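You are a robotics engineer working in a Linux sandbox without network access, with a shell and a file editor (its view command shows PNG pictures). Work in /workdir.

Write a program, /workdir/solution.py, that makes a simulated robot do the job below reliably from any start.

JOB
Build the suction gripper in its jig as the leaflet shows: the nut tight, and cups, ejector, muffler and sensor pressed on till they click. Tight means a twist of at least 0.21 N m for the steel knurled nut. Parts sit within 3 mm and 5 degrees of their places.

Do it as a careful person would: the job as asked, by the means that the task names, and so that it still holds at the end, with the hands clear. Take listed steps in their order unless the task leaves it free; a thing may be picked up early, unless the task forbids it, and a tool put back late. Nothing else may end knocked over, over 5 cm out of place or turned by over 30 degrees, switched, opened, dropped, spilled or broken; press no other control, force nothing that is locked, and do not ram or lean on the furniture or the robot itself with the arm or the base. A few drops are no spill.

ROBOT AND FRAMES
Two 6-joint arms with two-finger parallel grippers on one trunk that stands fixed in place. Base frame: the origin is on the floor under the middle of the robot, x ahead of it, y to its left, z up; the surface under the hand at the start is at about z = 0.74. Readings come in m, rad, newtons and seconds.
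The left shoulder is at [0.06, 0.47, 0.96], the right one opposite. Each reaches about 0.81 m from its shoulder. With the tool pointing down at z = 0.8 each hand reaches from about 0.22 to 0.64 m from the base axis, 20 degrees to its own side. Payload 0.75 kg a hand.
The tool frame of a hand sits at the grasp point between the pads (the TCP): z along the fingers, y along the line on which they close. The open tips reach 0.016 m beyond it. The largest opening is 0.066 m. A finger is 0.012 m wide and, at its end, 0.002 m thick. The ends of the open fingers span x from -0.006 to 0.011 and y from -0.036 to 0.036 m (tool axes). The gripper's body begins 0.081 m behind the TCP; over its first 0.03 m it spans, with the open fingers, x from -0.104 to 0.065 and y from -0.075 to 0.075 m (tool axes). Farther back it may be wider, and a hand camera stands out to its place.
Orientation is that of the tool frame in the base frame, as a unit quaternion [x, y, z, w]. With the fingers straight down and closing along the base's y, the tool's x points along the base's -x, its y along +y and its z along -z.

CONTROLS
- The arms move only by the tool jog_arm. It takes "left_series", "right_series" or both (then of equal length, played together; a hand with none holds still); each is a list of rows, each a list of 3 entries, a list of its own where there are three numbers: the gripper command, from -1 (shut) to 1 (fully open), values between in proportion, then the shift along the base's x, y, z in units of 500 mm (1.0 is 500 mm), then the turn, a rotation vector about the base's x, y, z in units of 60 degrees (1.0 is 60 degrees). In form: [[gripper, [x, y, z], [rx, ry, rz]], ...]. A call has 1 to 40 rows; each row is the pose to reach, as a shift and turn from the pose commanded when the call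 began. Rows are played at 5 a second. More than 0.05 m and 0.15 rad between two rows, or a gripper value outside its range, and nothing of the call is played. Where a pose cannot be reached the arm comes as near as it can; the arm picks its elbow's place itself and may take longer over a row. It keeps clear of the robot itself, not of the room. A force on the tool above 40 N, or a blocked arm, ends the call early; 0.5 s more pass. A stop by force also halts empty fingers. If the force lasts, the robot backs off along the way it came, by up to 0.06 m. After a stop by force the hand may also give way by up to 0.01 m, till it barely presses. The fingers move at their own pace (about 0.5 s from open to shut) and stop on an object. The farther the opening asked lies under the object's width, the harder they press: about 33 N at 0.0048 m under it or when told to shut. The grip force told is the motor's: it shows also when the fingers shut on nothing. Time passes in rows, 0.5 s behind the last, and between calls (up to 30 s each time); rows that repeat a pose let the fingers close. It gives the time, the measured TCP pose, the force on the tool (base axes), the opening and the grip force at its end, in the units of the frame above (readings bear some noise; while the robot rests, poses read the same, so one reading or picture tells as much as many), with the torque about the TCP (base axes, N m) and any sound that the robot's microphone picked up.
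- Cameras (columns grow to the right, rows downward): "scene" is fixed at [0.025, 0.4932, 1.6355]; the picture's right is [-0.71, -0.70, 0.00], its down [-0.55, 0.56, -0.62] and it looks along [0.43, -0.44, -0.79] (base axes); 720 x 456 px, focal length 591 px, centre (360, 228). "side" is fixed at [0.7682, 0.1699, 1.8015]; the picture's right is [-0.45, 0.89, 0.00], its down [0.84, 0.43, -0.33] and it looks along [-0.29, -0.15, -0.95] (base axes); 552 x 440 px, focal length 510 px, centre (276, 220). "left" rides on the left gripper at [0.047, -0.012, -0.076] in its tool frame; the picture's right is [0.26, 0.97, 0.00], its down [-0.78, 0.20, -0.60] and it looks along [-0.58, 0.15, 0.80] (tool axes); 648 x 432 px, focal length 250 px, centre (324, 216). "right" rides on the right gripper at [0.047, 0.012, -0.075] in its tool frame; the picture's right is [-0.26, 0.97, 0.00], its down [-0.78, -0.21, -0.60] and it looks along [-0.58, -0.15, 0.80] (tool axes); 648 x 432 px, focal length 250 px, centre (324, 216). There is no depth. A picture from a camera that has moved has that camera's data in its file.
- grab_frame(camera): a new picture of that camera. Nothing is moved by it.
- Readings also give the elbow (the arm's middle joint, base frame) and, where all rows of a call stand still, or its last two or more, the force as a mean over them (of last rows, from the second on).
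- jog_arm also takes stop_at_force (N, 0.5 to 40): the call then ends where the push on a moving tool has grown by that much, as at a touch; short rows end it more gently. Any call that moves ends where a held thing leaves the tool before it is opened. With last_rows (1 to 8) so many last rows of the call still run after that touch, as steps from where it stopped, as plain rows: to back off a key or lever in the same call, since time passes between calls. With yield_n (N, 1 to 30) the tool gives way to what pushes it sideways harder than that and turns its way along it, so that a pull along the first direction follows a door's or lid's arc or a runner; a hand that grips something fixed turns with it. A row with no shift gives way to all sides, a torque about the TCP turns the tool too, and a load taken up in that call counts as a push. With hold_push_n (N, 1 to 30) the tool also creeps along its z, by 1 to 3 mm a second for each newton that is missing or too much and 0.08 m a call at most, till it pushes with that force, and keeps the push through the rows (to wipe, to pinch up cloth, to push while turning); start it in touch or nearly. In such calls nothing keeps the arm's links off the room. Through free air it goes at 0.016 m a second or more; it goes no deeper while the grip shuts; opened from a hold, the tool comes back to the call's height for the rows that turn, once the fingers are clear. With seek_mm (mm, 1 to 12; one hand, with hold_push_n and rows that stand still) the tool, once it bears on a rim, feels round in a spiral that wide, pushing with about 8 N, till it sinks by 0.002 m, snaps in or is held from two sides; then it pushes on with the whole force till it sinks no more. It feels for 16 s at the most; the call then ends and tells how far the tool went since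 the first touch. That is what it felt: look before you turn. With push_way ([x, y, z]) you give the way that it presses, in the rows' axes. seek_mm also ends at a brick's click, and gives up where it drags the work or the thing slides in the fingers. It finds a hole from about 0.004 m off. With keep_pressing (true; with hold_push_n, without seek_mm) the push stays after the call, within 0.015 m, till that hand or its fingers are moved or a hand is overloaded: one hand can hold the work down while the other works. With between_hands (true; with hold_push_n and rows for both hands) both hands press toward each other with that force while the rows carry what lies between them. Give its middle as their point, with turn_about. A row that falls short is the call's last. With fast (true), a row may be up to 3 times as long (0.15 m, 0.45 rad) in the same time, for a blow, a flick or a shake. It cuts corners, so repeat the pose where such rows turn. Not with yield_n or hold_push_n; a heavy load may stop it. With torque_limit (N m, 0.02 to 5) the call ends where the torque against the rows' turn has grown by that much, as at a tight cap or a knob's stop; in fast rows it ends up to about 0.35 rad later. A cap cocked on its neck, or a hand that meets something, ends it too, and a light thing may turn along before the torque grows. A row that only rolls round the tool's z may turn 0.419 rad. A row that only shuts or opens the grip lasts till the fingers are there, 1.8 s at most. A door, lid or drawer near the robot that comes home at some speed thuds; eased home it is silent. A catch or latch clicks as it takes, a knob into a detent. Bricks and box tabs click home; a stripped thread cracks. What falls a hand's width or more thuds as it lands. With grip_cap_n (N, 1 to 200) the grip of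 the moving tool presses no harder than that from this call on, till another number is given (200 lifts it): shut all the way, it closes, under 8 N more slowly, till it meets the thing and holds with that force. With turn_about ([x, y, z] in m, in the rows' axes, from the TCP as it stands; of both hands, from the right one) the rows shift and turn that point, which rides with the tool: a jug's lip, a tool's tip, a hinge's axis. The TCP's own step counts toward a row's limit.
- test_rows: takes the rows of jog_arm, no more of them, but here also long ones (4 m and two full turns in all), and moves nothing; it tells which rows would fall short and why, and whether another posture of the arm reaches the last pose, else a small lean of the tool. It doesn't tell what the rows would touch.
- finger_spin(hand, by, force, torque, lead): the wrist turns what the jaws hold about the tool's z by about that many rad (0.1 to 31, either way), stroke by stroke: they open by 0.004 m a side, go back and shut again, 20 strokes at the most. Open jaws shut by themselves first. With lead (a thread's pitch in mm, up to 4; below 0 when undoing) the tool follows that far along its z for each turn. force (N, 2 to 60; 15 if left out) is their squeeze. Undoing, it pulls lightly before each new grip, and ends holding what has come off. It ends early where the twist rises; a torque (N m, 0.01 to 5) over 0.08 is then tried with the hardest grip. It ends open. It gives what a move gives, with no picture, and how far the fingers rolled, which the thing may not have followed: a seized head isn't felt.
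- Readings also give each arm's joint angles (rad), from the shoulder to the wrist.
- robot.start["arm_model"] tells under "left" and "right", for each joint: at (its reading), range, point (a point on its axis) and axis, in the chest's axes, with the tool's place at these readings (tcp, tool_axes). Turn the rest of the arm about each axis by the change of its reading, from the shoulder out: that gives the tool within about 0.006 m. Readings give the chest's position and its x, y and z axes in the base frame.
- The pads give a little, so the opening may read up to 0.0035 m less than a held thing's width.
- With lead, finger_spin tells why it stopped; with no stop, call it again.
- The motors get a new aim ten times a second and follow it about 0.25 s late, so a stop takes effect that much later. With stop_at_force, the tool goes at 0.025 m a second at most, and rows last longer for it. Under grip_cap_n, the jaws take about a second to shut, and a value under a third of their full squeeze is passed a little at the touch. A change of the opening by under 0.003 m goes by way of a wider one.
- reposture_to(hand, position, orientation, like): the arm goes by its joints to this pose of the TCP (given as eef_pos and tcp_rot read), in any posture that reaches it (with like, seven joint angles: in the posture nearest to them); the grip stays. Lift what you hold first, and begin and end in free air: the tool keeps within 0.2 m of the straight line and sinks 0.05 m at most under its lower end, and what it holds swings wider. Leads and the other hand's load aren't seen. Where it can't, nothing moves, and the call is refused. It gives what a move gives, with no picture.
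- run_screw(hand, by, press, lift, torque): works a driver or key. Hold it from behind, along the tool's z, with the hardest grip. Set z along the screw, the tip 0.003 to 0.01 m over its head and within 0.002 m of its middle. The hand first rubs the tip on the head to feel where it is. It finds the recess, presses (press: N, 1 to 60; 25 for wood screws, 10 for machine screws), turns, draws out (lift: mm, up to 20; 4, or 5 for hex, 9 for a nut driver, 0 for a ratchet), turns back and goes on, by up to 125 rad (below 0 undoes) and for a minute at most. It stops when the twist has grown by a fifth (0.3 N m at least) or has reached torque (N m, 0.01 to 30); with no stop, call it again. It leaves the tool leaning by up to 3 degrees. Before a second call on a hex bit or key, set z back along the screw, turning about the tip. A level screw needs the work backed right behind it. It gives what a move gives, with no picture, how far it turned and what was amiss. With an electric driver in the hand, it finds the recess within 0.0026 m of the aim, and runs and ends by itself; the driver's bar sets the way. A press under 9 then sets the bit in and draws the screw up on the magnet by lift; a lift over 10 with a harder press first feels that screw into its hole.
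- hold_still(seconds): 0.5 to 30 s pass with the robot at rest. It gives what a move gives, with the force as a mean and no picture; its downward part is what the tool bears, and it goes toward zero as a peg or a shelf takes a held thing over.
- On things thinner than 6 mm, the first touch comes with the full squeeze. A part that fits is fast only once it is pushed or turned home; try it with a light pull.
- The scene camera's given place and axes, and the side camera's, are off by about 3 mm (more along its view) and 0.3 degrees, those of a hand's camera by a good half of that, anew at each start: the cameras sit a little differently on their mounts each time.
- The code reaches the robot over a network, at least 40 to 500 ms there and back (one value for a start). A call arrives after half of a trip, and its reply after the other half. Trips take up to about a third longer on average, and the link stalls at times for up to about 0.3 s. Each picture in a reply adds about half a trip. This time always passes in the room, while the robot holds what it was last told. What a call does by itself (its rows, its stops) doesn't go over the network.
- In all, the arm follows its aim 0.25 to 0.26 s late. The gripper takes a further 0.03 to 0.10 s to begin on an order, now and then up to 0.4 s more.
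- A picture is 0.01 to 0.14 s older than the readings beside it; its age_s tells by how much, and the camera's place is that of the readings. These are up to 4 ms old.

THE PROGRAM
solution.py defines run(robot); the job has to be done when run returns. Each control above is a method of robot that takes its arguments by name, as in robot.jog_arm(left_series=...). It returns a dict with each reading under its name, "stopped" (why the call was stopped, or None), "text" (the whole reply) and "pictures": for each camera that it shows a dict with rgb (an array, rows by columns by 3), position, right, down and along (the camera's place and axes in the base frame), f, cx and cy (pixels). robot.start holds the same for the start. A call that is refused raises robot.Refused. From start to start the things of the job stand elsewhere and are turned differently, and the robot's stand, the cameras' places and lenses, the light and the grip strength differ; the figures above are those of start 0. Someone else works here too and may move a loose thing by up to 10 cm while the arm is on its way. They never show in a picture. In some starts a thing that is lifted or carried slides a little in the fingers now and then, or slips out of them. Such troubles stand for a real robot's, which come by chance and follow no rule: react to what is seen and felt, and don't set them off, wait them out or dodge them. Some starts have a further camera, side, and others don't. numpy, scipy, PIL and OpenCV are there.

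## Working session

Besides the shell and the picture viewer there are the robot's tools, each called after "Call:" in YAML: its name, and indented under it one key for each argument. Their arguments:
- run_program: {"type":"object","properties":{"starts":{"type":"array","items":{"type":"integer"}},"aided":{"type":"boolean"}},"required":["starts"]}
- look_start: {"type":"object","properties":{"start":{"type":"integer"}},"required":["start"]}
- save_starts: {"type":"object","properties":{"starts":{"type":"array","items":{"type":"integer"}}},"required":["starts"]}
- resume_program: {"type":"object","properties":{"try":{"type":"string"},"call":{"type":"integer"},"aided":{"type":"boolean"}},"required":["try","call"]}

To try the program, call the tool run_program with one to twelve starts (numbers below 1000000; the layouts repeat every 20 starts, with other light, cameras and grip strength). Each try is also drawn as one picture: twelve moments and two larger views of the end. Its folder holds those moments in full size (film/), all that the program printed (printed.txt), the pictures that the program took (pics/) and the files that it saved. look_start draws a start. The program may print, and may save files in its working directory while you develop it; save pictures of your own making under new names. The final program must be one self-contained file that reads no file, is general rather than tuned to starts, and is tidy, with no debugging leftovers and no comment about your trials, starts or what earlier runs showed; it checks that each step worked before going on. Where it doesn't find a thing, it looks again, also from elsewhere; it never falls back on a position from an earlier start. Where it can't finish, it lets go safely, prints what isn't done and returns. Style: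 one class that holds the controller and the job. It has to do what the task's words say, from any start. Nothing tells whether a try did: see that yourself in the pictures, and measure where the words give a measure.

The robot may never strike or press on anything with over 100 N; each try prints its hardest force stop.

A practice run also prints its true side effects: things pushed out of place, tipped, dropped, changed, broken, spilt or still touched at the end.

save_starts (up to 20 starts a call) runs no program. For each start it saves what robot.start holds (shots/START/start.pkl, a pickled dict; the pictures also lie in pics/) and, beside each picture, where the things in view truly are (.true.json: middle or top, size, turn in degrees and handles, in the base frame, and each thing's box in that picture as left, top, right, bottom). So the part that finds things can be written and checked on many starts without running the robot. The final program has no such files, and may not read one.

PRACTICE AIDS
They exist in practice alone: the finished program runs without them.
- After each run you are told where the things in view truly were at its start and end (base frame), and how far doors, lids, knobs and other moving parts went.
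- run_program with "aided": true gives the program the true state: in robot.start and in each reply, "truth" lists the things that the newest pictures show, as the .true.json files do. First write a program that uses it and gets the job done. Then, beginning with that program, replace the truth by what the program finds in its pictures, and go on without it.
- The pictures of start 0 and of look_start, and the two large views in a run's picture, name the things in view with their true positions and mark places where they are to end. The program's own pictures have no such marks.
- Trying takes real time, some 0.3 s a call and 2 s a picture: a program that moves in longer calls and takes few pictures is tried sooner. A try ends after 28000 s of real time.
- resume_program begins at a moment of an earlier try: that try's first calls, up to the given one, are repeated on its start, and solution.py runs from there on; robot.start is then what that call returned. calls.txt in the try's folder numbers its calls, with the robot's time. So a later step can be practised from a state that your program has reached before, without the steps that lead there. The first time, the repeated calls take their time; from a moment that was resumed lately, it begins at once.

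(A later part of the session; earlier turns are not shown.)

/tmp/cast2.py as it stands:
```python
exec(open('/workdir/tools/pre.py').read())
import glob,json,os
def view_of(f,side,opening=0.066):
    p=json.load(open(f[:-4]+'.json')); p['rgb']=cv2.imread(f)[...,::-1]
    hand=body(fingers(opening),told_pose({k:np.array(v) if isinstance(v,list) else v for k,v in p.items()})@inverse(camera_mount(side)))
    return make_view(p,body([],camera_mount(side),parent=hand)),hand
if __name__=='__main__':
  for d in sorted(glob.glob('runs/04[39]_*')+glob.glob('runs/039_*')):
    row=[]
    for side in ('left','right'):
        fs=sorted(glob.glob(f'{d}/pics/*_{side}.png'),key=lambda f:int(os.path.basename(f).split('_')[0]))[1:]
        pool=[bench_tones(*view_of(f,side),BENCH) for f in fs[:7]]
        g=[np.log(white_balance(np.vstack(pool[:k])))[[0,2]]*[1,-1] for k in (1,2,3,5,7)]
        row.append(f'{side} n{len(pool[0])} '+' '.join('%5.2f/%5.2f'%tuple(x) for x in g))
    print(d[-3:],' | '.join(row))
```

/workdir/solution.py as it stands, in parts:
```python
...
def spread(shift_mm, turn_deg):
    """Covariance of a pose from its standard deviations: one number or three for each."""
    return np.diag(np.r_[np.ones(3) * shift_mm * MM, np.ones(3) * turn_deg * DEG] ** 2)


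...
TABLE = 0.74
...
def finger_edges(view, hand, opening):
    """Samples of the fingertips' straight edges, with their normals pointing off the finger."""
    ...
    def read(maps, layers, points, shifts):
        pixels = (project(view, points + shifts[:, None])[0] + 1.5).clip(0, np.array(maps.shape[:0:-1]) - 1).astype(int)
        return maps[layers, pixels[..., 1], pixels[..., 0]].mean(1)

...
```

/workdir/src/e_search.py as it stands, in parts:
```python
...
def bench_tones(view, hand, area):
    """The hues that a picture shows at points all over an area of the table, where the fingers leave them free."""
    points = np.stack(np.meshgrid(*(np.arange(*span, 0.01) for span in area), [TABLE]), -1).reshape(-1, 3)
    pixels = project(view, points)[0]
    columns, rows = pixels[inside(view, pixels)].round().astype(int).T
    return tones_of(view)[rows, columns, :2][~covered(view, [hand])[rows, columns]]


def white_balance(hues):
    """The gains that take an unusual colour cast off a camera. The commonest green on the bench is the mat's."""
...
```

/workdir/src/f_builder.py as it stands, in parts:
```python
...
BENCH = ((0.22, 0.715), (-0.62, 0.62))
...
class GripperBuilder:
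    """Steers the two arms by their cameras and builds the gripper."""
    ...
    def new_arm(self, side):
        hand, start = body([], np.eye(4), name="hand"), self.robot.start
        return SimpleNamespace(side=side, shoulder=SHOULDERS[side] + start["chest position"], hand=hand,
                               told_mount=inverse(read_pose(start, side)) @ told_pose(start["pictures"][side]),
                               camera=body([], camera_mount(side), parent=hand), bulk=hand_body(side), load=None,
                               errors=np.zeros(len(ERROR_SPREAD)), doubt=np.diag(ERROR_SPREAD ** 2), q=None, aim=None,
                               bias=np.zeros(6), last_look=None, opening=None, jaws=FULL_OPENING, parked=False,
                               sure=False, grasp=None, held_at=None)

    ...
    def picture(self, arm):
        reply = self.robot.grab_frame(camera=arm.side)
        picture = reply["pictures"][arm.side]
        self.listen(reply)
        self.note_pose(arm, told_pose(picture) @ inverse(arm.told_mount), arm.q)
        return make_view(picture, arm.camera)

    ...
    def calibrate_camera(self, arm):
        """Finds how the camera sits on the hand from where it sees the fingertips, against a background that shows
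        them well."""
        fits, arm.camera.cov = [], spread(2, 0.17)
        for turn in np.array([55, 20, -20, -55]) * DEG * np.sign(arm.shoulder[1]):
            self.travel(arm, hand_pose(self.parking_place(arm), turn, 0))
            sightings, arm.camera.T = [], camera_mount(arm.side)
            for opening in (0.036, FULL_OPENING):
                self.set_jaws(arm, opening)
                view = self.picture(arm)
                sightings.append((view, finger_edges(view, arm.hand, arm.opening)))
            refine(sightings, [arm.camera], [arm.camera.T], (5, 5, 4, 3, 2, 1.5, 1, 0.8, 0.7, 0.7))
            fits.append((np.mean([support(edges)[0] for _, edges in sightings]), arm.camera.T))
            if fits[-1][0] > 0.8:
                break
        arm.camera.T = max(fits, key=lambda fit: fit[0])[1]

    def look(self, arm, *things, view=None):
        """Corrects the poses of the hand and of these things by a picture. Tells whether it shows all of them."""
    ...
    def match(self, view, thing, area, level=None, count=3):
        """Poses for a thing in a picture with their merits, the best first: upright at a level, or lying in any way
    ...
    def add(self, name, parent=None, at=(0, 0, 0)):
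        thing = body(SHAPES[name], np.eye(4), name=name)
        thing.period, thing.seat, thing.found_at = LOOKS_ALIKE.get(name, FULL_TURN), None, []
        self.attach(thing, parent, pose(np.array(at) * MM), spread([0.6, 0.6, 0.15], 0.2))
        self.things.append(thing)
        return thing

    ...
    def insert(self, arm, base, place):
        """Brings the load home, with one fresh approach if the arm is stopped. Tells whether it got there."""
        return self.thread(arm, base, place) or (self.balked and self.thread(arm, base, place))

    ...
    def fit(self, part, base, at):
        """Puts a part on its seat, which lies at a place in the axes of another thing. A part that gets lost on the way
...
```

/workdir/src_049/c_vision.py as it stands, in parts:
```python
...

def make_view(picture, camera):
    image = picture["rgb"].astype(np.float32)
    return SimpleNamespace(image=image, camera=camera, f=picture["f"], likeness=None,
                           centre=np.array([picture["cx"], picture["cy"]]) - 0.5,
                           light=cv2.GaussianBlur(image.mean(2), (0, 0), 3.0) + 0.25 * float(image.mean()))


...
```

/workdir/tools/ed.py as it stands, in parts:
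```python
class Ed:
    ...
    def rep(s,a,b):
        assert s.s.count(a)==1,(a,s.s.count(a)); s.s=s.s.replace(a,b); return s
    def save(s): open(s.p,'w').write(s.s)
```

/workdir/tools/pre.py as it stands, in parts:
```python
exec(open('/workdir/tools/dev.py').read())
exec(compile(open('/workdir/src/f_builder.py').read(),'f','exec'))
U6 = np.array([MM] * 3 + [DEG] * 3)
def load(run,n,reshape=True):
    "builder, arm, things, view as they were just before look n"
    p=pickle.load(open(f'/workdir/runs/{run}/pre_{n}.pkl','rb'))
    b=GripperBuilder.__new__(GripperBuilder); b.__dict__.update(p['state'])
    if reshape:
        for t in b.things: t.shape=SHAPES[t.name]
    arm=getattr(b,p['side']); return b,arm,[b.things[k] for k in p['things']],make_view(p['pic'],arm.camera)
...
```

```bash
cd /workdir; cat > /tmp/e4.py <<'EOF'
import sys; sys.path.insert(0,'tools')
from ed import Ed
Ed('c_vision.py').rep('''def make_view(picture, camera):
    image = picture["rgb"].astype(np.float32)
''','''def make_view(picture, camera, gains=1):
    image = picture["rgb"].astype(np.float32) * gains
''').save()
e=Ed('f_builder.py')
e.rep("sure=False, grasp=None, held_at=None)","sure=False, grasp=None, held_at=None, gains=1)")
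e.rep("return make_view(picture, arm.camera)","return make_view(picture, arm.camera, arm.gains)")
e.rep('''        them well."""
        fits, arm.camera.cov = [], spread(2, 0.17)''','''        them well, and its colour cast from how it sees the mat."""
        fits, hues, arm.camera.cov = [], [], spread(2, 0.17)''')
e.rep('''                sightings.append((view, finger_edges(view, arm.hand, arm.opening)))
''','''                sightings.append((view, finger_edges(view, arm.hand, arm.opening)))
                hues.append(bench_tones(view, arm.hand, BENCH))
''')
e.rep('''        arm.camera.T = max(fits, key=lambda fit: fit[0])[1]
''','''        arm.camera.T = max(fits, key=lambda fit: fit[0])[1]
        arm.gains = white_balance(np.vstack(hues))
''')
e.save()
EOF
python3 /tmp/e4.py; cat > /tmp/cast3.py <<'EOF'
__name__='x'; exec(open('/tmp/cast2.py').read())
b=GripperBuilder.__new__(GripperBuilder); b.things=[]; b.jig=True
def test(run,side,nums,cases):
    d=f'runs/{run}/pics/'
    fs=sorted(glob.glob(f'{d}*_{side}.png'),key=lambda f:int(os.path.basename(f).split('_')[0]))[1:3]
    gains=white_balance(np.vstack([bench_tones(*view_of(f,side),BENCH) for f in fs])); print(run,side,gains,gains.dtype)
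    for n in nums:
        for name,at,level in cases:
            out=[]
            for g in (1,gains):
                v,hand=view_of(f'{d}{n:03d}_{side}.png',side); v=make_view(dict(rgb=v.image,f=v.f,cx=v.centre[0]+.5,cy=v.centre[1]+.5),v.camera,g); v.hand=hand; hand.cov=spread(1,0.2)
                b.things=[]; t=b.add(name); r=b.match(v,t,[(at[0]-.05,at[0]+.05),(at[1]-.05,at[1]+.05)],TABLE+level)
                out.append((round(r[0][0],2),(r[0][1][:2,3]*1e3).round().tolist()) if r else None)
            print('  ',n,name,out,v.image.dtype)
test('049_start236','right',(42,82,95),[('flange',(.488,-.161),0),('nut',(.542,-.278),0),('ejector',(.47,-.273),0)])
test('049_start236','right',(80,97),[('flange',(.488,-.161),0)])
EOF
timeout 250 python3 /tmp/cast3.py; python3 tools/build.py; awk 'length>120' solution.py | wc -l; diff src_049/solution_final.txt solution.py
```

```text
049_start236 right [1.194 1.    0.947] float32
   42 flange [(0.25, [496.0, -148.0]), (0.63, [496.0, -148.0])] float32
   42 nut [(0.54, [558.0, -266.0]), (0.76, [558.0, -266.0])] float32
   42 ejector [(0.47, [487.0, -261.0]), (0.78, [487.0, -261.0])] float32
   82 flange [(0.25, [497.0, -148.0]), (0.68, [497.0, -148.0])] float32
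   82 nut [(0.56, [558.0, -267.0]), (0.73, [558.0, -267.0])] float32
   82 ejector [(0.48, [487.0, -261.0]), (0.76, [487.0, -261.0])] float32
   95 flange [(0.25, [491.0, -148.0]), (0.68, [491.0, -148.0])] float32
   95 nut [(0.53, [552.0, -265.0]), (0.63, [552.0, -265.0])] float32
   95 ejector [(0.47, [483.0, -260.0]), (0.7, [483.0, -260.0])] float32
049_start236 right [1.194 1.    0.947] float32
   80 flange [(0.25, [484.0, -147.0]), (0.46, [484.0, -147.0])] float32
   97 flange [(0.26, [493.0, -159.0]), (0.66, [493.0, -159.0])] float32
2104 lines
0
313,314c313,314
< def make_view(picture, camera):
<     image = picture["rgb"].astype(np.float32)
---
> def make_view(picture, camera, gains=1):
>     image = picture["rgb"].astype(np.float32) * gains
753a754,776
> def tones_of(view):
>     logs = np.log(cv2.GaussianBlur(view.image, (0, 0), 0.7) + 6)
>     return np.dstack([logs[..., 1] - logs[..., 0], logs[..., 2] - logs[..., 1], logs.mean(2)])
> 
> 
> def bench_tones(view, hand, area):
>     """The hues that a picture shows at points all over an area of the table, where the fingers leave them free."""
>     points = np.stack(np.meshgrid(*(np.arange(*span, 0.01) for span in area), [TABLE]), -1).reshape(-1, 3)
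>     pixels = project(view, points)[0]
>     columns, rows = pixels[inside(view, pixels)].round().astype(int).T
>     return tones_of(view)[rows, columns, :2][~covered(view, [hand])[rows, columns]]
> 
> 
> def white_balance(hues):
>     """The gains that take an unusual colour cast off a camera. The commonest green on the bench is the mat's."""
>     tried = hues[::len(hues) // 200 + 1]
>     tried = tried[tried[:, 0] >= np.median(tried[:, 0])]
>     alike = np.linalg.norm(tried[:, None] - hues, axis=2) < 0.04
>     tint = hues[alike[alike.sum(1).argmax()]].mean(0) - TONES["mat"][:2]
>     excess = tint - tint.clip(-0.03, 0.03)
>     return np.exp([excess[0], 0, -excess[1]]).astype(np.float32)
> 
> 
757,758c780
<         logs = np.log(cv2.GaussianBlur(view.image, (0, 0), 0.7) + 6)
<         tones = np.dstack([logs[..., 1] - logs[..., 0], logs[..., 2] - logs[..., 1], logs.mean(2)])
---
>         tones = tones_of(view)
1041c1063
<                                sure=False, grasp=None, held_at=None)
---
>                                sure=False, grasp=None, held_at=None, gains=1)
1359c1381
<         return make_view(picture, arm.camera)
---
>         return make_view(picture, arm.camera, arm.gains)
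1369,1370c1391,1392
<         them well."""
<         fits, arm.camera.cov = [], spread(2, 0.17)
---
>         them well, and its colour cast from how it sees the mat."""
>         fits, hues, arm.camera.cov = [], [], spread(2, 0.17)
1377a1400
>                 hues.append(bench_tones(view, arm.hand, BENCH))
1382a1406
>         arm.gains = white_balance(np.vstack(hues))
```

```bash
cd /workdir && mkdir -p src_050 && cp src/*.py src_050/ && cp solution.py src_050/solution_final.txt && python3 -c "import ast;ast.parse(open('solution.py').read());print('ok')" && wc -l solution.py && diff src_049/solution_final.txt solution.py; nproc; uptime
```

```text
ok
2104 solution.py
313,314c313,314
< def make_view(picture, camera):
<     image = picture["rgb"].astype(np.float32)
---
> def make_view(picture, camera, gains=1):
>     image = picture["rgb"].astype(np.float32) * gains
753a754,776
> def tones_of(view):
>     logs = np.log(cv2.GaussianBlur(view.image, (0, 0), 0.7) + 6)
>     return np.dstack([logs[..., 1] - logs[..., 0], logs[..., 2] - logs[..., 1], logs.mean(2)])
> 
> 
> def bench_tones(view, hand, area):
>     """The hues that a picture shows at points all over an area of the table, where the fingers leave them free."""
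>     points = np.stack(np.meshgrid(*(np.arange(*span, 0.01) for span in area), [TABLE]), -1).reshape(-1, 3)
>     pixels = project(view, points)[0]
>     columns, rows = pixels[inside(view, pixels)].round().astype(int).T
>     return tones_of(view)[rows, columns, :2][~covered(view, [hand])[rows, columns]]
> 
> 
> def white_balance(hues):
>     """The gains that take an unusual colour cast off a camera. The commonest green on the bench is the mat's."""
>     tried = hues[::len(hues) // 200 + 1]
>     tried = tried[tried[:, 0] >= np.median(tried[:, 0])]
>     alike = np.linalg.norm(tried[:, None] - hues, axis=2) < 0.04
>     tint = hues[alike[alike.sum(1).argmax()]].mean(0) - TONES["mat"][:2]
>     excess = tint - tint.clip(-0.03, 0.03)
>     return np.exp([excess[0], 0, -excess[1]]).astype(np.float32)
> 
> 
757,758c780
<         logs = np.log(cv2.GaussianBlur(view.image, (0, 0), 0.7) + 6)
<         tones = np.dstack([logs[..., 1] - logs[..., 0], logs[..., 2] - logs[..., 1], logs.mean(2)])
---
>         tones = tones_of(view)
1041c1063
<                                sure=False, grasp=None, held_at=None)
---
>                                sure=False, grasp=None, held_at=None, gains=1)
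1359c1381
<         return make_view(picture, arm.camera)
---
>         return make_view(picture, arm.camera, arm.gains)
1369,1370c1391,1392
<         them well."""
<         fits, arm.camera.cov = [], spread(2, 0.17)
---
>         them well, and its colour cast from how it sees the mat."""
>         fits, hues, arm.camera.cov = [], [], spread(2, 0.17)
1377a1400
>                 hues.append(bench_tones(view, arm.hand, BENCH))
1382a1406
>         arm.gains = white_balance(np.vstack(hues))
2
 13:57:18 up  7:27,  0 users,  load average: 0.27, 0.19, 0.60
```

Call:
run_program:
  starts: [248,249,250,251,252,253]

```text
start 248: the program ran to its end; ended at 1854 s after 834 calls; force stops 0; side effects: none; picture: runs/050_start248/film.png
truly, at the start (base frame, m): round tool flange middle [0.465, -0.146, 0.767], turned -97.0 degrees; orange gripper frame middle [0.631, -0.243, 0.761], turned -97.0 degrees; steel cup stem middle [0.469, 0.423, 0.779], turned -63.0 degrees; red spring sleeve middle [0.415, 0.395, 0.758], turned -63.0 degrees; steel cup stem middle [0.494, 0.374, 0.779], turned -63.0 degrees; red spring sleeve middle [0.441, 0.346, 0.758], turned -63.0 degrees; steel cup stem middle [0.519, 0.325, 0.779], turned -63.0 degrees; red spring sleeve middle [0.466, 0.298, 0.758], turned -63.0 degrees; steel cup stem middle [0.545, 0.276, 0.779], turned -63.0 degrees; red spring sleeve middle [0.491, 0.249, 0.758], turned -63.0 degrees; blue suction cup middle [0.362, 0.368, 0.764], turned -63.0 degrees; blue suction cup middle [0.387, 0.319, 0.764], turned -63.0 degrees; blue suction cup middle [0.413, 0.27, 0.764], turned -63.0 degrees; blue suction cup middle [0.438, 0.221, 0.764], turned -63.0 degrees; steel knurled nut middle [0.366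, -0.171, 0.747], turned -57.0 degrees; black vacuum ejector middle [0.426, -0.275, 0.752], turned -76.0 degrees
truly, at the end (base frame, m): round tool flange middle [0.535, 0.03, 0.777], turned 179.0 degrees; orange gripper frame middle [0.534, 0.03, 0.791], turned -90.0 degrees; steel cup stem middle [0.487, 0.12, 0.793], turned -102.0 degrees; red spring sleeve middle [0.487, 0.12, 0.802], turned -104.0 degrees; steel cup stem middle [0.583, 0.12, 0.793], turned -91.0 degrees; red spring sleeve middle [0.583, 0.12, 0.802], turned -75.0 degrees; steel cup stem middle [0.504, -0.06, 0.793], turned -123.0 degrees; red spring sleeve middle [0.504, -0.06, 0.802], turned -119.0 degrees; steel cup stem middle [0.566, -0.06, 0.793], turned -124.0 degrees; red spring sleeve middle [0.566, -0.06, 0.802], turned -104.0 degrees; blue suction cup middle [0.487, 0.12, 0.828], turned -91.0 degrees; blue suction cup middle [0.583, 0.12, 0.828], turned -89.0 degrees; blue suction cup middle [0.504, -0.06, 0.828], turned -105.0 degrees; blue suction cup middle [0.566, -0.06, 0.828], turned -104.0 degrees; steel knurled nut middle [0.535, 0.03, 0.799], turned -72.0 degrees; black vacuum ejector middle [0.529, 0.082, 0.805], turned -91.0 degrees
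Built: the nut withstood 0.46 N m and 7 catches hold.

start 249: the program ran to its end; ended at 2124 s after 873 calls; force stops 0; side effects: none; picture: runs/050_start249/film.png
truly, at the start (base frame, m): round tool flange middle [0.401, -0.111, 0.767], turned -86.0 degrees; orange gripper frame middle [0.645, -0.187, 0.761], turned -84.0 degrees; steel cup stem middle [0.623, 0.379, 0.779], turned -120.0 degrees; red spring sleeve middle [0.57, 0.409, 0.758], turned -120.0 degrees; steel cup stem middle [0.595, 0.331, 0.779], turned -120.0 degrees; red spring sleeve middle [0.543, 0.361, 0.758], turned -120.0 degrees; steel cup stem middle [0.568, 0.284, 0.779], turned -120.0 degrees; red spring sleeve middle [0.516, 0.314, 0.758], turned -120.0 degrees; steel cup stem middle [0.54, 0.236, 0.779], turned -120.0 degrees; red spring sleeve middle [0.488, 0.266, 0.758], turned -120.0 degrees; blue suction cup middle [0.518, 0.439, 0.764], turned -120.0 degrees; blue suction cup middle [0.491, 0.391, 0.764], turned -120.0 degrees; blue suction cup middle [0.464, 0.343, 0.764], turned -120.0 degrees; blue suction cup middle [0.436, 0.296, 0.764], turned -120.0 degrees; steel knurled nut middle [0.47, -0.142, 0.747], turned -95.0 degrees; black vacuum ejector middle [0.491, -0.294, 0.752], turned -89.0 degrees
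truly, at the end (base frame, m): round tool flange middle [0.535, 0.03, 0.777], turned -90.0 degrees; orange gripper frame middle [0.535, 0.031, 0.791], turned -90.0 degrees; steel cup stem middle [0.487, 0.12, 0.793], turned -147.0 degrees; red spring sleeve middle [0.486, 0.12, 0.802], turned -151.0 degrees; steel cup stem middle [0.583, 0.121, 0.793], turned -135.0 degrees; red spring sleeve middle [0.582, 0.121, 0.802], turned -136.0 degrees; steel cup stem middle [0.505, -0.06, 0.793], turned -168.0 degrees; red spring sleeve middle [0.505, -0.06, 0.802], turned -159.0 degrees; steel cup stem middle [0.567, -0.06, 0.793], turned -170.0 degrees; red spring sleeve middle [0.567, -0.059, 0.802], turned -170.0 degrees; blue suction cup middle [0.487, 0.12, 0.828], turned -169.0 degrees; blue suction cup middle [0.583, 0.121, 0.828], turned -134.0 degrees; blue suction cup middle [0.505, -0.06, 0.828], turned -180.0 degrees; blue suction cup middle [0.567, -0.06, 0.828], turned -163.0 degrees; steel knurled nut middle [0.535, 0.03, 0.799], turned -178.0 degrees; black vacuum ejector middle [0.529, 0.083, 0.805], turned -89.0 degrees
Looking again: the frame slipped out of the fingers.
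Looking again: the frame slipped out of the fingers.
Built: the nut withstood 0.53 N m and 7 catches hold.

start 250: the program ran to its end; ended at 1779 s after 879 calls; force stops 0; side effects: none; picture: runs/050_start250/film.png
truly, at the start (base frame, m): round tool flange middle [0.381, -0.128, 0.767], turned -94.0 degrees; orange gripper frame middle [0.618, -0.174, 0.761], turned -81.0 degrees; steel cup stem middle [0.681, 0.43, 0.779], turned -89.0 degrees; red spring sleeve middle [0.621, 0.429, 0.758], turned -89.0 degrees; steel cup stem middle [0.682, 0.375, 0.779], turned -89.0 degrees; red spring sleeve middle [0.622, 0.374, 0.758], turned -89.0 degrees; steel cup stem middle [0.682, 0.32, 0.779], turned -89.0 degrees; red spring sleeve middle [0.622, 0.319, 0.758], turned -89.0 degrees; steel cup stem middle [0.683, 0.265, 0.779], turned -89.0 degrees; red spring sleeve middle [0.623, 0.264, 0.758], turned -89.0 degrees; blue suction cup middle [0.561, 0.428, 0.764], turned -89.0 degrees; blue suction cup middle [0.562, 0.373, 0.764], turned -89.0 degrees; blue suction cup middle [0.562, 0.318, 0.764], turned -89.0 degrees; blue suction cup middle [0.563, 0.263, 0.764], turned -89.0 degrees; steel knurled nut middle [0.389, -0.241, 0.747], turned -106.0 degrees; black vacuum ejector middle [0.475, -0.218, 0.752], turned -124.0 degrees
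truly, at the end (base frame, m): round tool flange middle [0.535, 0.03, 0.777], turned -90.0 degrees; orange gripper frame middle [0.535, 0.03, 0.791], turned -90.0 degrees; steel cup stem middle [0.487, 0.12, 0.793], turned -123.0 degrees; red spring sleeve middle [0.487, 0.121, 0.802], turned -120.0 degrees; steel cup stem middle [0.583, 0.12, 0.793], turned -100.0 degrees; red spring sleeve middle [0.582, 0.12, 0.802], turned -101.0 degrees; steel cup stem middle [0.504, -0.06, 0.793], turned -124.0 degrees; red spring sleeve middle [0.504, -0.06, 0.802], turned -150.0 degrees; steel cup stem middle [0.566, -0.06, 0.793], turned -146.0 degrees; red spring sleeve middle [0.566, -0.06, 0.802], turned -151.0 degrees; blue suction cup middle [0.487, 0.12, 0.828], turned -120.0 degrees; blue suction cup middle [0.583, 0.12, 0.828], turned -105.0 degrees; blue suction cup middle [0.504, -0.06, 0.828], turned -134.0 degrees; blue suction cup middle [0.566, -0.06, 0.828], turned -135.0 degrees; steel knurled nut middle [0.535, 0.03, 0.799], turned -28.0 degrees; black vacuum ejector middle [0.528, 0.082, 0.805], turned -91.0 degrees
Gripping again: the frame sags.
Built: the nut withstood 0.29 N m and 7 catches hold.

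start 251: the program ran to its end; ended at 1878 s after 811 calls; force stops 0; side effects: none; picture: runs/050_start251/film.png
truly, at the start (base frame, m): round tool flange middle [0.363, -0.063, 0.767], turned -119.0 degrees; orange gripper frame middle [0.634, -0.197, 0.761], turned -87.0 degrees; steel cup stem middle [0.656, 0.424, 0.779], turned -82.0 degrees; red spring sleeve middle [0.597, 0.415, 0.758], turned -82.0 degrees; steel cup stem middle [0.664, 0.37, 0.779], turned -82.0 degrees; red spring sleeve middle [0.605, 0.361, 0.758], turned -82.0 degrees; steel cup stem middle [0.672, 0.315, 0.779], turned -82.0 degrees; red spring sleeve middle [0.613, 0.307, 0.758], turned -82.0 degrees; steel cup stem middle [0.68, 0.261, 0.779], turned -82.0 degrees; red spring sleeve middle [0.621, 0.252, 0.758], turned -82.0 degrees; blue suction cup middle [0.537, 0.407, 0.764], turned -82.0 degrees; blue suction cup middle [0.545, 0.352, 0.764], turned -82.0 degrees; blue suction cup middle [0.553, 0.298, 0.764], turned -82.0 degrees; blue suction cup middle [0.561, 0.243, 0.764], turned -82.0 degrees; steel knurled nut middle [0.456, -0.153, 0.747], turned -105.0 degrees; black vacuum ejector middle [0.474, -0.252, 0.752], turned -132.0 degrees
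truly, at the end (base frame, m): round tool flange middle [0.535, 0.03, 0.777], turned -91.0 degrees; orange gripper frame middle [0.535, 0.031, 0.791], turned -90.0 degrees; steel cup stem middle [0.487, 0.12, 0.793], turned -122.0 degrees; red spring sleeve middle [0.487, 0.12, 0.802], turned -119.0 degrees; steel cup stem middle [0.583, 0.121, 0.793], turned -107.0 degrees; red spring sleeve middle [0.583, 0.121, 0.802], turned -104.0 degrees; steel cup stem middle [0.504, -0.059, 0.793], turned -101.0 degrees; red spring sleeve middle [0.504, -0.06, 0.802], turned -136.0 degrees; steel cup stem middle [0.566, -0.059, 0.793], turned -134.0 degrees; red spring sleeve middle [0.567, -0.059, 0.802], turned -134.0 degrees; blue suction cup middle [0.487, 0.12, 0.828], turned -120.0 degrees; blue suction cup middle [0.583, 0.121, 0.828], turned -90.0 degrees; blue suction cup middle [0.504, -0.059, 0.828], turned -134.0 degrees; blue suction cup middle [0.566, -0.059, 0.828], turned -134.0 degrees; steel knurled nut middle [0.535, 0.03, 0.799], turned 118.0 degrees; black vacuum ejector middle [0.529, 0.083, 0.805], turned -91.0 degrees
Built: the nut withstood 0.43 N m and 7 catches hold.

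start 252: the program ran to its end; ended at 1914 s after 821 calls; force stops 0; side effects: none; picture: runs/050_start252/film.png
truly, at the start (base frame, m): round tool flange middle [0.482, -0.16, 0.767], turned -104.0 degrees; orange gripper frame middle [0.594, -0.211, 0.761], turned -90.0 degrees; steel cup stem middle [0.615, 0.452, 0.779], turned -80.0 degrees; red spring sleeve middle [0.556, 0.441, 0.758], turned -80.0 degrees; steel cup stem middle [0.624, 0.397, 0.779], turned -80.0 degrees; red spring sleeve middle [0.565, 0.387, 0.758], turned -80.0 degrees; steel cup stem middle [0.634, 0.343, 0.779], turned -80.0 degrees; red spring sleeve middle [0.575, 0.333, 0.758], turned -80.0 degrees; steel cup stem middle [0.643, 0.289, 0.779], turned -80.0 degrees; red spring sleeve middle [0.584, 0.279, 0.758], turned -80.0 degrees; blue suction cup middle [0.497, 0.431, 0.764], turned -80.0 degrees; blue suction cup middle [0.506, 0.377, 0.764], turned -80.0 degrees; blue suction cup middle [0.516, 0.323, 0.764], turned -80.0 degrees; blue suction cup middle [0.525, 0.268, 0.764], turned -80.0 degrees; steel knurled nut middle [0.402, -0.146, 0.747], turned -114.0 degrees; black vacuum ejector middle [0.459, -0.229, 0.752], turned -87.0 degrees
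truly, at the end (base frame, m): round tool flange middle [0.535, 0.03, 0.777], turned -1.0 degrees; orange gripper frame middle [0.535, 0.031, 0.791], turned -90.0 degrees; steel cup stem middle [0.487, 0.12, 0.793], turned -124.0 degrees; red spring sleeve middle [0.487, 0.12, 0.802], turned -120.0 degrees; steel cup stem middle [0.583, 0.121, 0.793], turned -101.0 degrees; red spring sleeve middle [0.583, 0.121, 0.802], turned -104.0 degrees; steel cup stem middle [0.504, -0.059, 0.793], turned -121.0 degrees; red spring sleeve middle [0.504, -0.06, 0.802], turned -120.0 degrees; steel cup stem middle [0.566, -0.06, 0.793], turned -123.0 degrees; red spring sleeve middle [0.566, -0.059, 0.802], turned -130.0 degrees; blue suction cup middle [0.487, 0.12, 0.828], turned -121.0 degrees; blue suction cup middle [0.583, 0.121, 0.828], turned -106.0 degrees; blue suction cup middle [0.504, -0.059, 0.828], turned -117.0 degrees; blue suction cup middle [0.566, -0.06, 0.828], turned -114.0 degrees; steel knurled nut middle [0.535, 0.03, 0.799], turned -130.0 degrees; black vacuum ejector middle [0.529, 0.083, 0.805], turned -90.0 degrees
Built: the nut withstood 0.51 N m and 7 catches hold.

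start 253: the program ran to its end; ended at 1817 s after 797 calls; force stops 0; side effects: none; picture: runs/050_start253/film.png
truly, at the start (base frame, m): round tool flange middle [0.352, -0.017, 0.767], turned -84.0 degrees; orange gripper frame middle [0.633, -0.178, 0.761], turned -77.0 degrees; steel cup stem middle [0.572, 0.434, 0.779], turned -60.0 degrees; red spring sleeve middle [0.52, 0.404, 0.758], turned -60.0 degrees; steel cup stem middle [0.599, 0.386, 0.779], turned -60.0 degrees; red spring sleeve middle [0.547, 0.356, 0.758], turned -60.0 degrees; steel cup stem middle [0.627, 0.339, 0.779], turned -60.0 degrees; red spring sleeve middle [0.575, 0.309, 0.758], turned -60.0 degrees; steel cup stem middle [0.654, 0.291, 0.779], turned -60.0 degrees; red spring sleeve middle [0.602, 0.261, 0.758], turned -60.0 degrees; blue suction cup middle [0.468, 0.374, 0.764], turned -60.0 degrees; blue suction cup middle [0.495, 0.326, 0.764], turned -60.0 degrees; blue suction cup middle [0.523, 0.279, 0.764], turned -60.0 degrees; blue suction cup middle [0.55, 0.231, 0.764], turned -60.0 degrees; steel knurled nut middle [0.51, -0.206, 0.747], turned -92.0 degrees; black vacuum ejector middle [0.36, -0.192, 0.752], turned -99.0 degrees
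truly, at the end (base frame, m): round tool flange middle [0.535, 0.03, 0.777], turned -91.0 degrees; orange gripper frame middle [0.534, 0.031, 0.791], turned -90.0 degrees; steel cup stem middle [0.487, 0.12, 0.793], turned -103.0 degrees; red spring sleeve middle [0.486, 0.12, 0.802], turned -105.0 degrees; steel cup stem middle [0.583, 0.12, 0.793], turned -88.0 degrees; red spring sleeve middle [0.582, 0.121, 0.802], turned -73.0 degrees; steel cup stem middle [0.504, -0.06, 0.793], turned -102.0 degrees; red spring sleeve middle [0.504, -0.06, 0.802], turned -118.0 degrees; steel cup stem middle [0.566, -0.059, 0.793], turned -137.0 degrees; red spring sleeve middle [0.567, -0.059, 0.802], turned -118.0 degrees; blue suction cup middle [0.486, 0.12, 0.828], turned -91.0 degrees; blue suction cup middle [0.583, 0.12, 0.828], turned -89.0 degrees; blue suction cup middle [0.504, -0.06, 0.828], turned -120.0 degrees; blue suction cup middle [0.566, -0.059, 0.828], turned -104.0 degrees; steel knurled nut middle [0.535, 0.03, 0.799], turned -179.0 degrees; black vacuum ejector middle [0.528, 0.083, 0.805], turned -90.0 degrees
Pressing again: a catch is open after fitting the muffler.
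Built: the nut withstood 0.63 N m and 7 catches hold.
```

```bash
cd /workdir && cmp solution.py src_050/solution_final.txt && echo same; ls runs/050_start249 runs/050_start249/film; cat runs/050_start249/printed.txt
```

```text
same
runs/050_start249:
calls.txt
film
film.png
pics
printed.txt
solution.py

runs/050_start249/film:
00_0s.png
01_73s.png
02_178s.png
03_253s.png
04_359s.png
05_496s.png
06_773s.png
07_1063s.png
08_1383s.png
09_1623s.png
10_1895s.png
11_2124s.png
Looking again: the frame slipped out of the fingers.
Looking again: the frame slipped out of the fingers.
Built: the nut withstood 0.53 N m and 7 catches hold.
```

View /workdir/runs/050_start249/film.png

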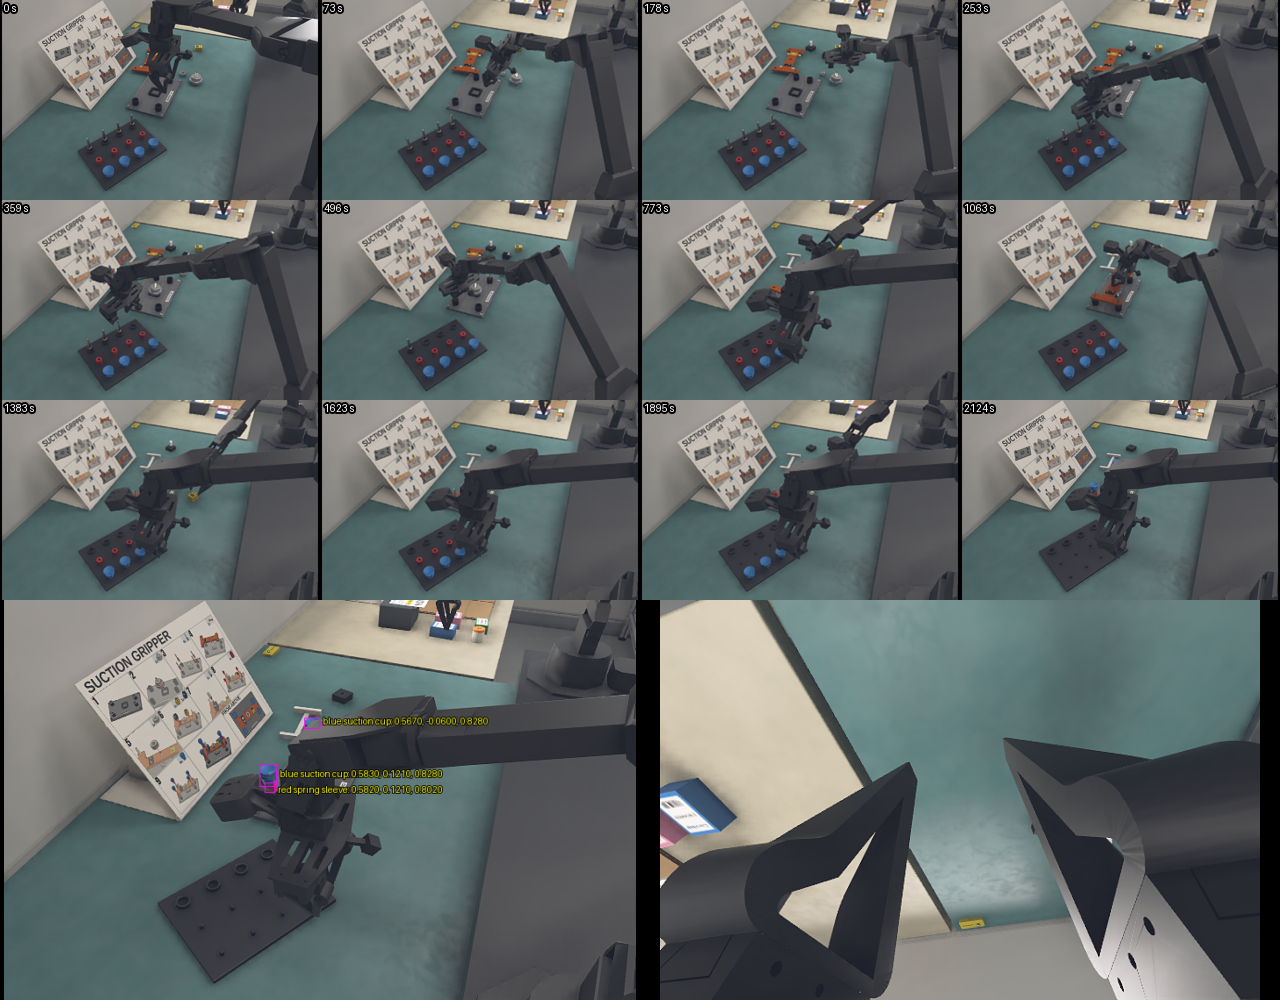

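```bash
cd /workdir && cat > tools/endsheet.py <<'EOF'
import sys, glob, json, numpy as np, cv2
from PIL import Image
rows=[]
for s in range(248,254):
    fs=sorted(glob.glob(f'runs/050_start{s}/pics/*_left.png')+glob.glob(f'runs/050_start{s}/pics/*_right.png')+glob.glob(f'runs/050_start{s}/pics/*_left.jpg')+glob.glob(f'runs/050_start{s}/pics/*_right.jpg'))
    print(s,len(fs),fs[-3:])
EOF
python3 tools/endsheet.py; ls runs/050_start248/pics | tail -8; cat runs/050_start248/pics/$(ls runs/050_start248/pics | grep json | tail -1) | head -40; grep -n -i "sensor" solution.py | head -40
```

```text
248 251 ['runs/050_start248/pics/878_left.png', 'runs/050_start248/pics/881_left.png', 'runs/050_start248/pics/885_left.png']
249 261 ['runs/050_start249/pics/921_left.png', 'runs/050_start249/pics/925_left.png', 'runs/050_start249/pics/929_left.png']
250 245 ['runs/050_start250/pics/926_left.png', 'runs/050_start250/pics/929_left.png', 'runs/050_start250/pics/933_left.png']
251 241 ['runs/050_start251/pics/857_left.png', 'runs/050_start251/pics/861_left.png', 'runs/050_start251/pics/865_left.png']
252 240 ['runs/050_start252/pics/869_left.png', 'runs/050_start252/pics/872_left.png', 'runs/050_start252/pics/876_left.png']
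253 240 ['runs/050_start253/pics/842_left.png', 'runs/050_start253/pics/846_left.png', 'runs/050_start253/pics/850_left.png']
876_left.json
876_left.png
878_left.json
878_left.png
881_left.json
881_left.png
885_left.json
885_left.png
{"position": [0.4359, 0.1522, 0.964], "right": [0.5405, 0.8406, -0.0335], "down": [0.5921, -0.3519, 0.7249], "along": [0.5977, -0.4117, -0.688], "f": 250.3, "cx": 324.0, "cy": 216.0, "age_s": 0.13}625:def sensor_shape():
636:    "sensor": sensor_shape(),
1013:    "sensor": handling(26, (0, 0, 15), [7], spare=(36, (0, 0, 15), 90)),
1021:              ("sensor", "frame", (0, -52, 8)), ("muffler", "ejector", (6, 0, 13))]
1025:CLICKING = ("ejector", "sensor", "muffler", "cup")
1030:          "sensor": tipped(90, -90, 180) + tipped(90, -90, turn=rot_x)}
1660:                                  ("sensor", 4, 0), ("nut", 2, 0), ("tray", 1, 0)):
```

```bash
cd /workdir && cat > tools/endsheet.py <<'EOF'
import glob, json, numpy as np, cv2
P=np.array([0.535,-0.022,0.803])
rows=[]
for s in range(248,254):
    fs=sorted(glob.glob(f'runs/050_start{s}/pics/*_left.png'), key=lambda f:int(f.split('/')[-1].split('_')[0]))[-34:]
    c=[]
    for f in fs:
        j=json.load(open(f[:-4]+'.json')); d=P-np.array(j['position']); z=d@j['along']
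        if z<0.04: continue
        u=j['cx']+j['f']*(d@j['right'])/z; v=j['cy']+j['f']*(d@j['down'])/z
        if not (30<u<618 and 20<v<400): continue
        im=cv2.imread(f); h=cv2.cvtColor(im,cv2.COLOR_BGR2HSV)
        r=int(0.03*j['f']/z); w=h[max(0,int(v)-r):int(v)+r,max(0,int(u)-r):int(u)+r]
        n=((w[...,0]>19)&(w[...,0]<38)&(w[...,1]>110)&(w[...,2]>70)).sum()
        c.append((n,f,u,v,z,im))
    good=[x for x in c if x[0]>40]
    pick=[max(c,key=lambda x:x[0]), good[-1] if good else c[-1]]
    row=[]
    for n,f,u,v,z,im in pick:
        r=0.075*250/z
        M=np.array([[160/r,0,160-u*160/r],[0,160/r,160-v*160/r]])
        t=cv2.warpAffine(im,M,(320,320),flags=cv2.INTER_CUBIC)
        cv2.putText(t,f'{s} '+f.split('/')[-1][:-4],(4,16),0,0.5,(255,255,255),1)
        row.append(t)
    rows.append(np.hstack(row))
cv2.imwrite('v/ends.png',np.vstack([np.hstack(rows[i:i+2]) for i in (0,2,4)]))
EOF
python3 tools/endsheet.py
```

```text
(no output)
```

View /workdir/v/ends.png

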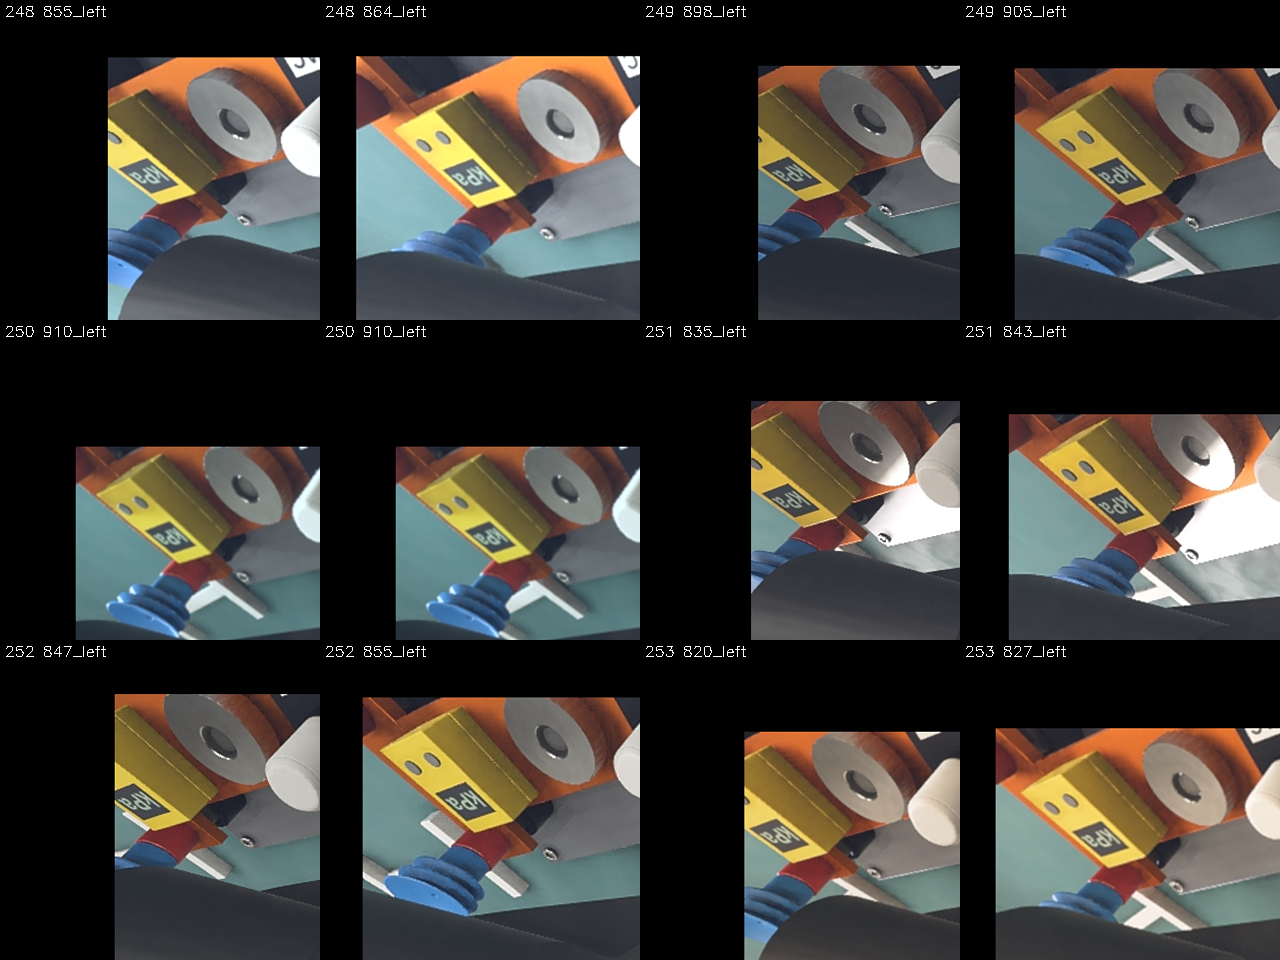

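```bash
cd /workdir && python3 - <<'EOF'
import glob, cv2, numpy as np
ims=[]
for s in range(248,254):
    f=sorted(glob.glob(f'runs/050_start{s}/pics/*_left.png'), key=lambda f:int(f.split('/')[-1].split('_')[0]))[-1]
    im=cv2.imread(f); cv2.putText(im,str(s),(6,22),0,0.8,(255,255,255),2); ims.append(cv2.resize(im,(540,360),interpolation=cv2.INTER_AREA))
cv2.imwrite('v/last.png',np.vstack([np.hstack(ims[:3]),np.hstack(ims[3:])]))
EOF
cmp solution.py runs/050_start253/solution.py && echo "solution.py is the tried file"
grep -n -E "^class |^def run|^import|^from|open\(|imwrite|imread|pickle|truth|np\.(save|load)|print\(" solution.py
grep -n -i -E "#.*(start [0-9]|trial|run [0-9]|debug|todo)" solution.py
```

```text
solution.py is the tried file
6:import contextlib
7:import itertools
8:from types import SimpleNamespace
10:import cv2
11:import numpy as np
12:from scipy.spatial import ConvexHull
13:from scipy.spatial.transform import Rotation
429:def runs_along(view, edges, bodies):
1040:class GripperBuilder:
1725:        print("Gripping again: the frame sags.")
1967:                print(f"Looking again: {trouble}.")
1996:        print(f"Pressing again: a catch is open after fitting the {last.name}.")
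2095:            print(f"Built: the nut withstood {self.twist:.2f} N m and {holding} catches hold.")
2097:            print(f"Stopped: {trouble}. Not done: {', '.join(step[0] for step in steps)}.")
2099:            print(f"Not sure of {self.doubtful_catches} of the catches: no part clicked when it was pressed again.")
2103:def run(robot):
```

View /workdir/v/last.png

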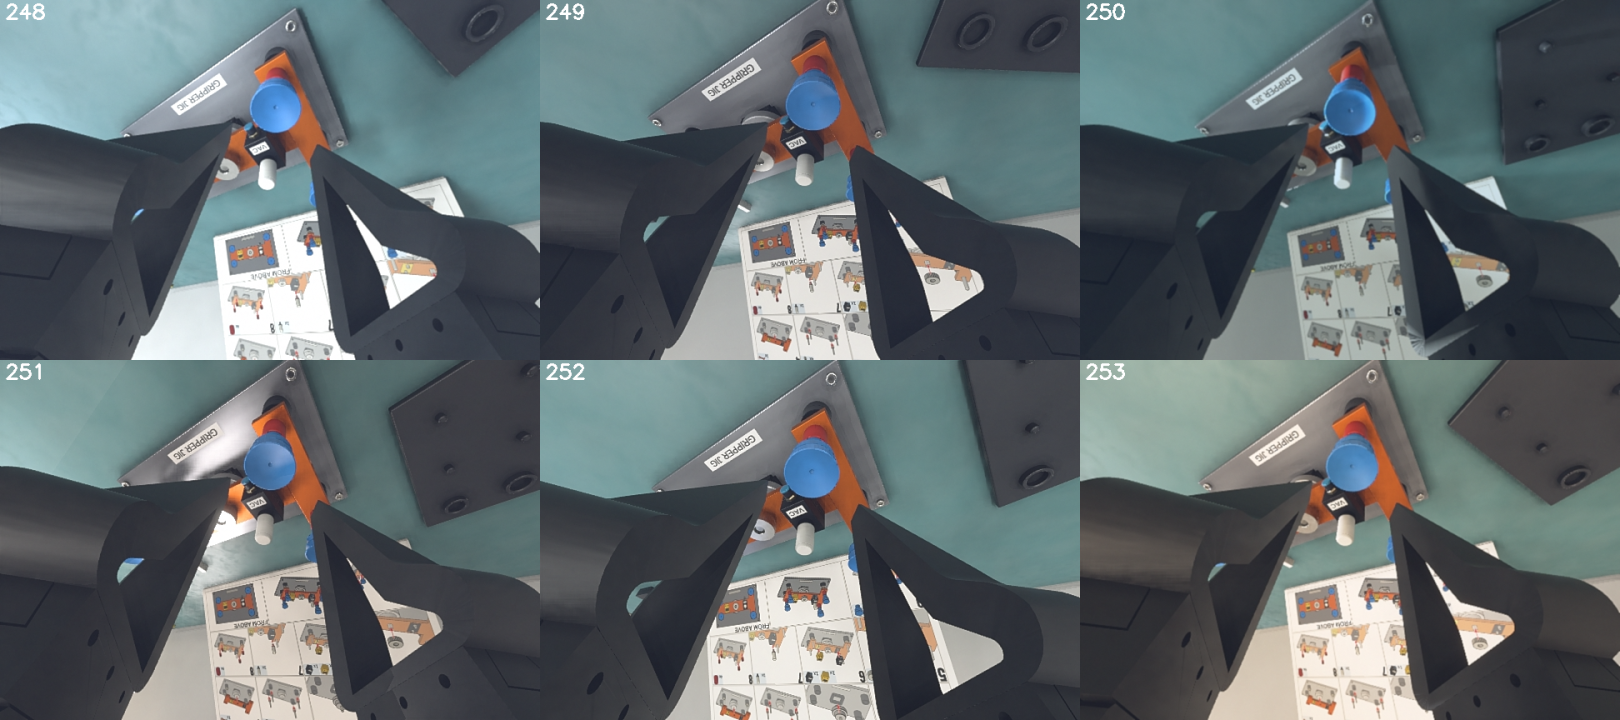

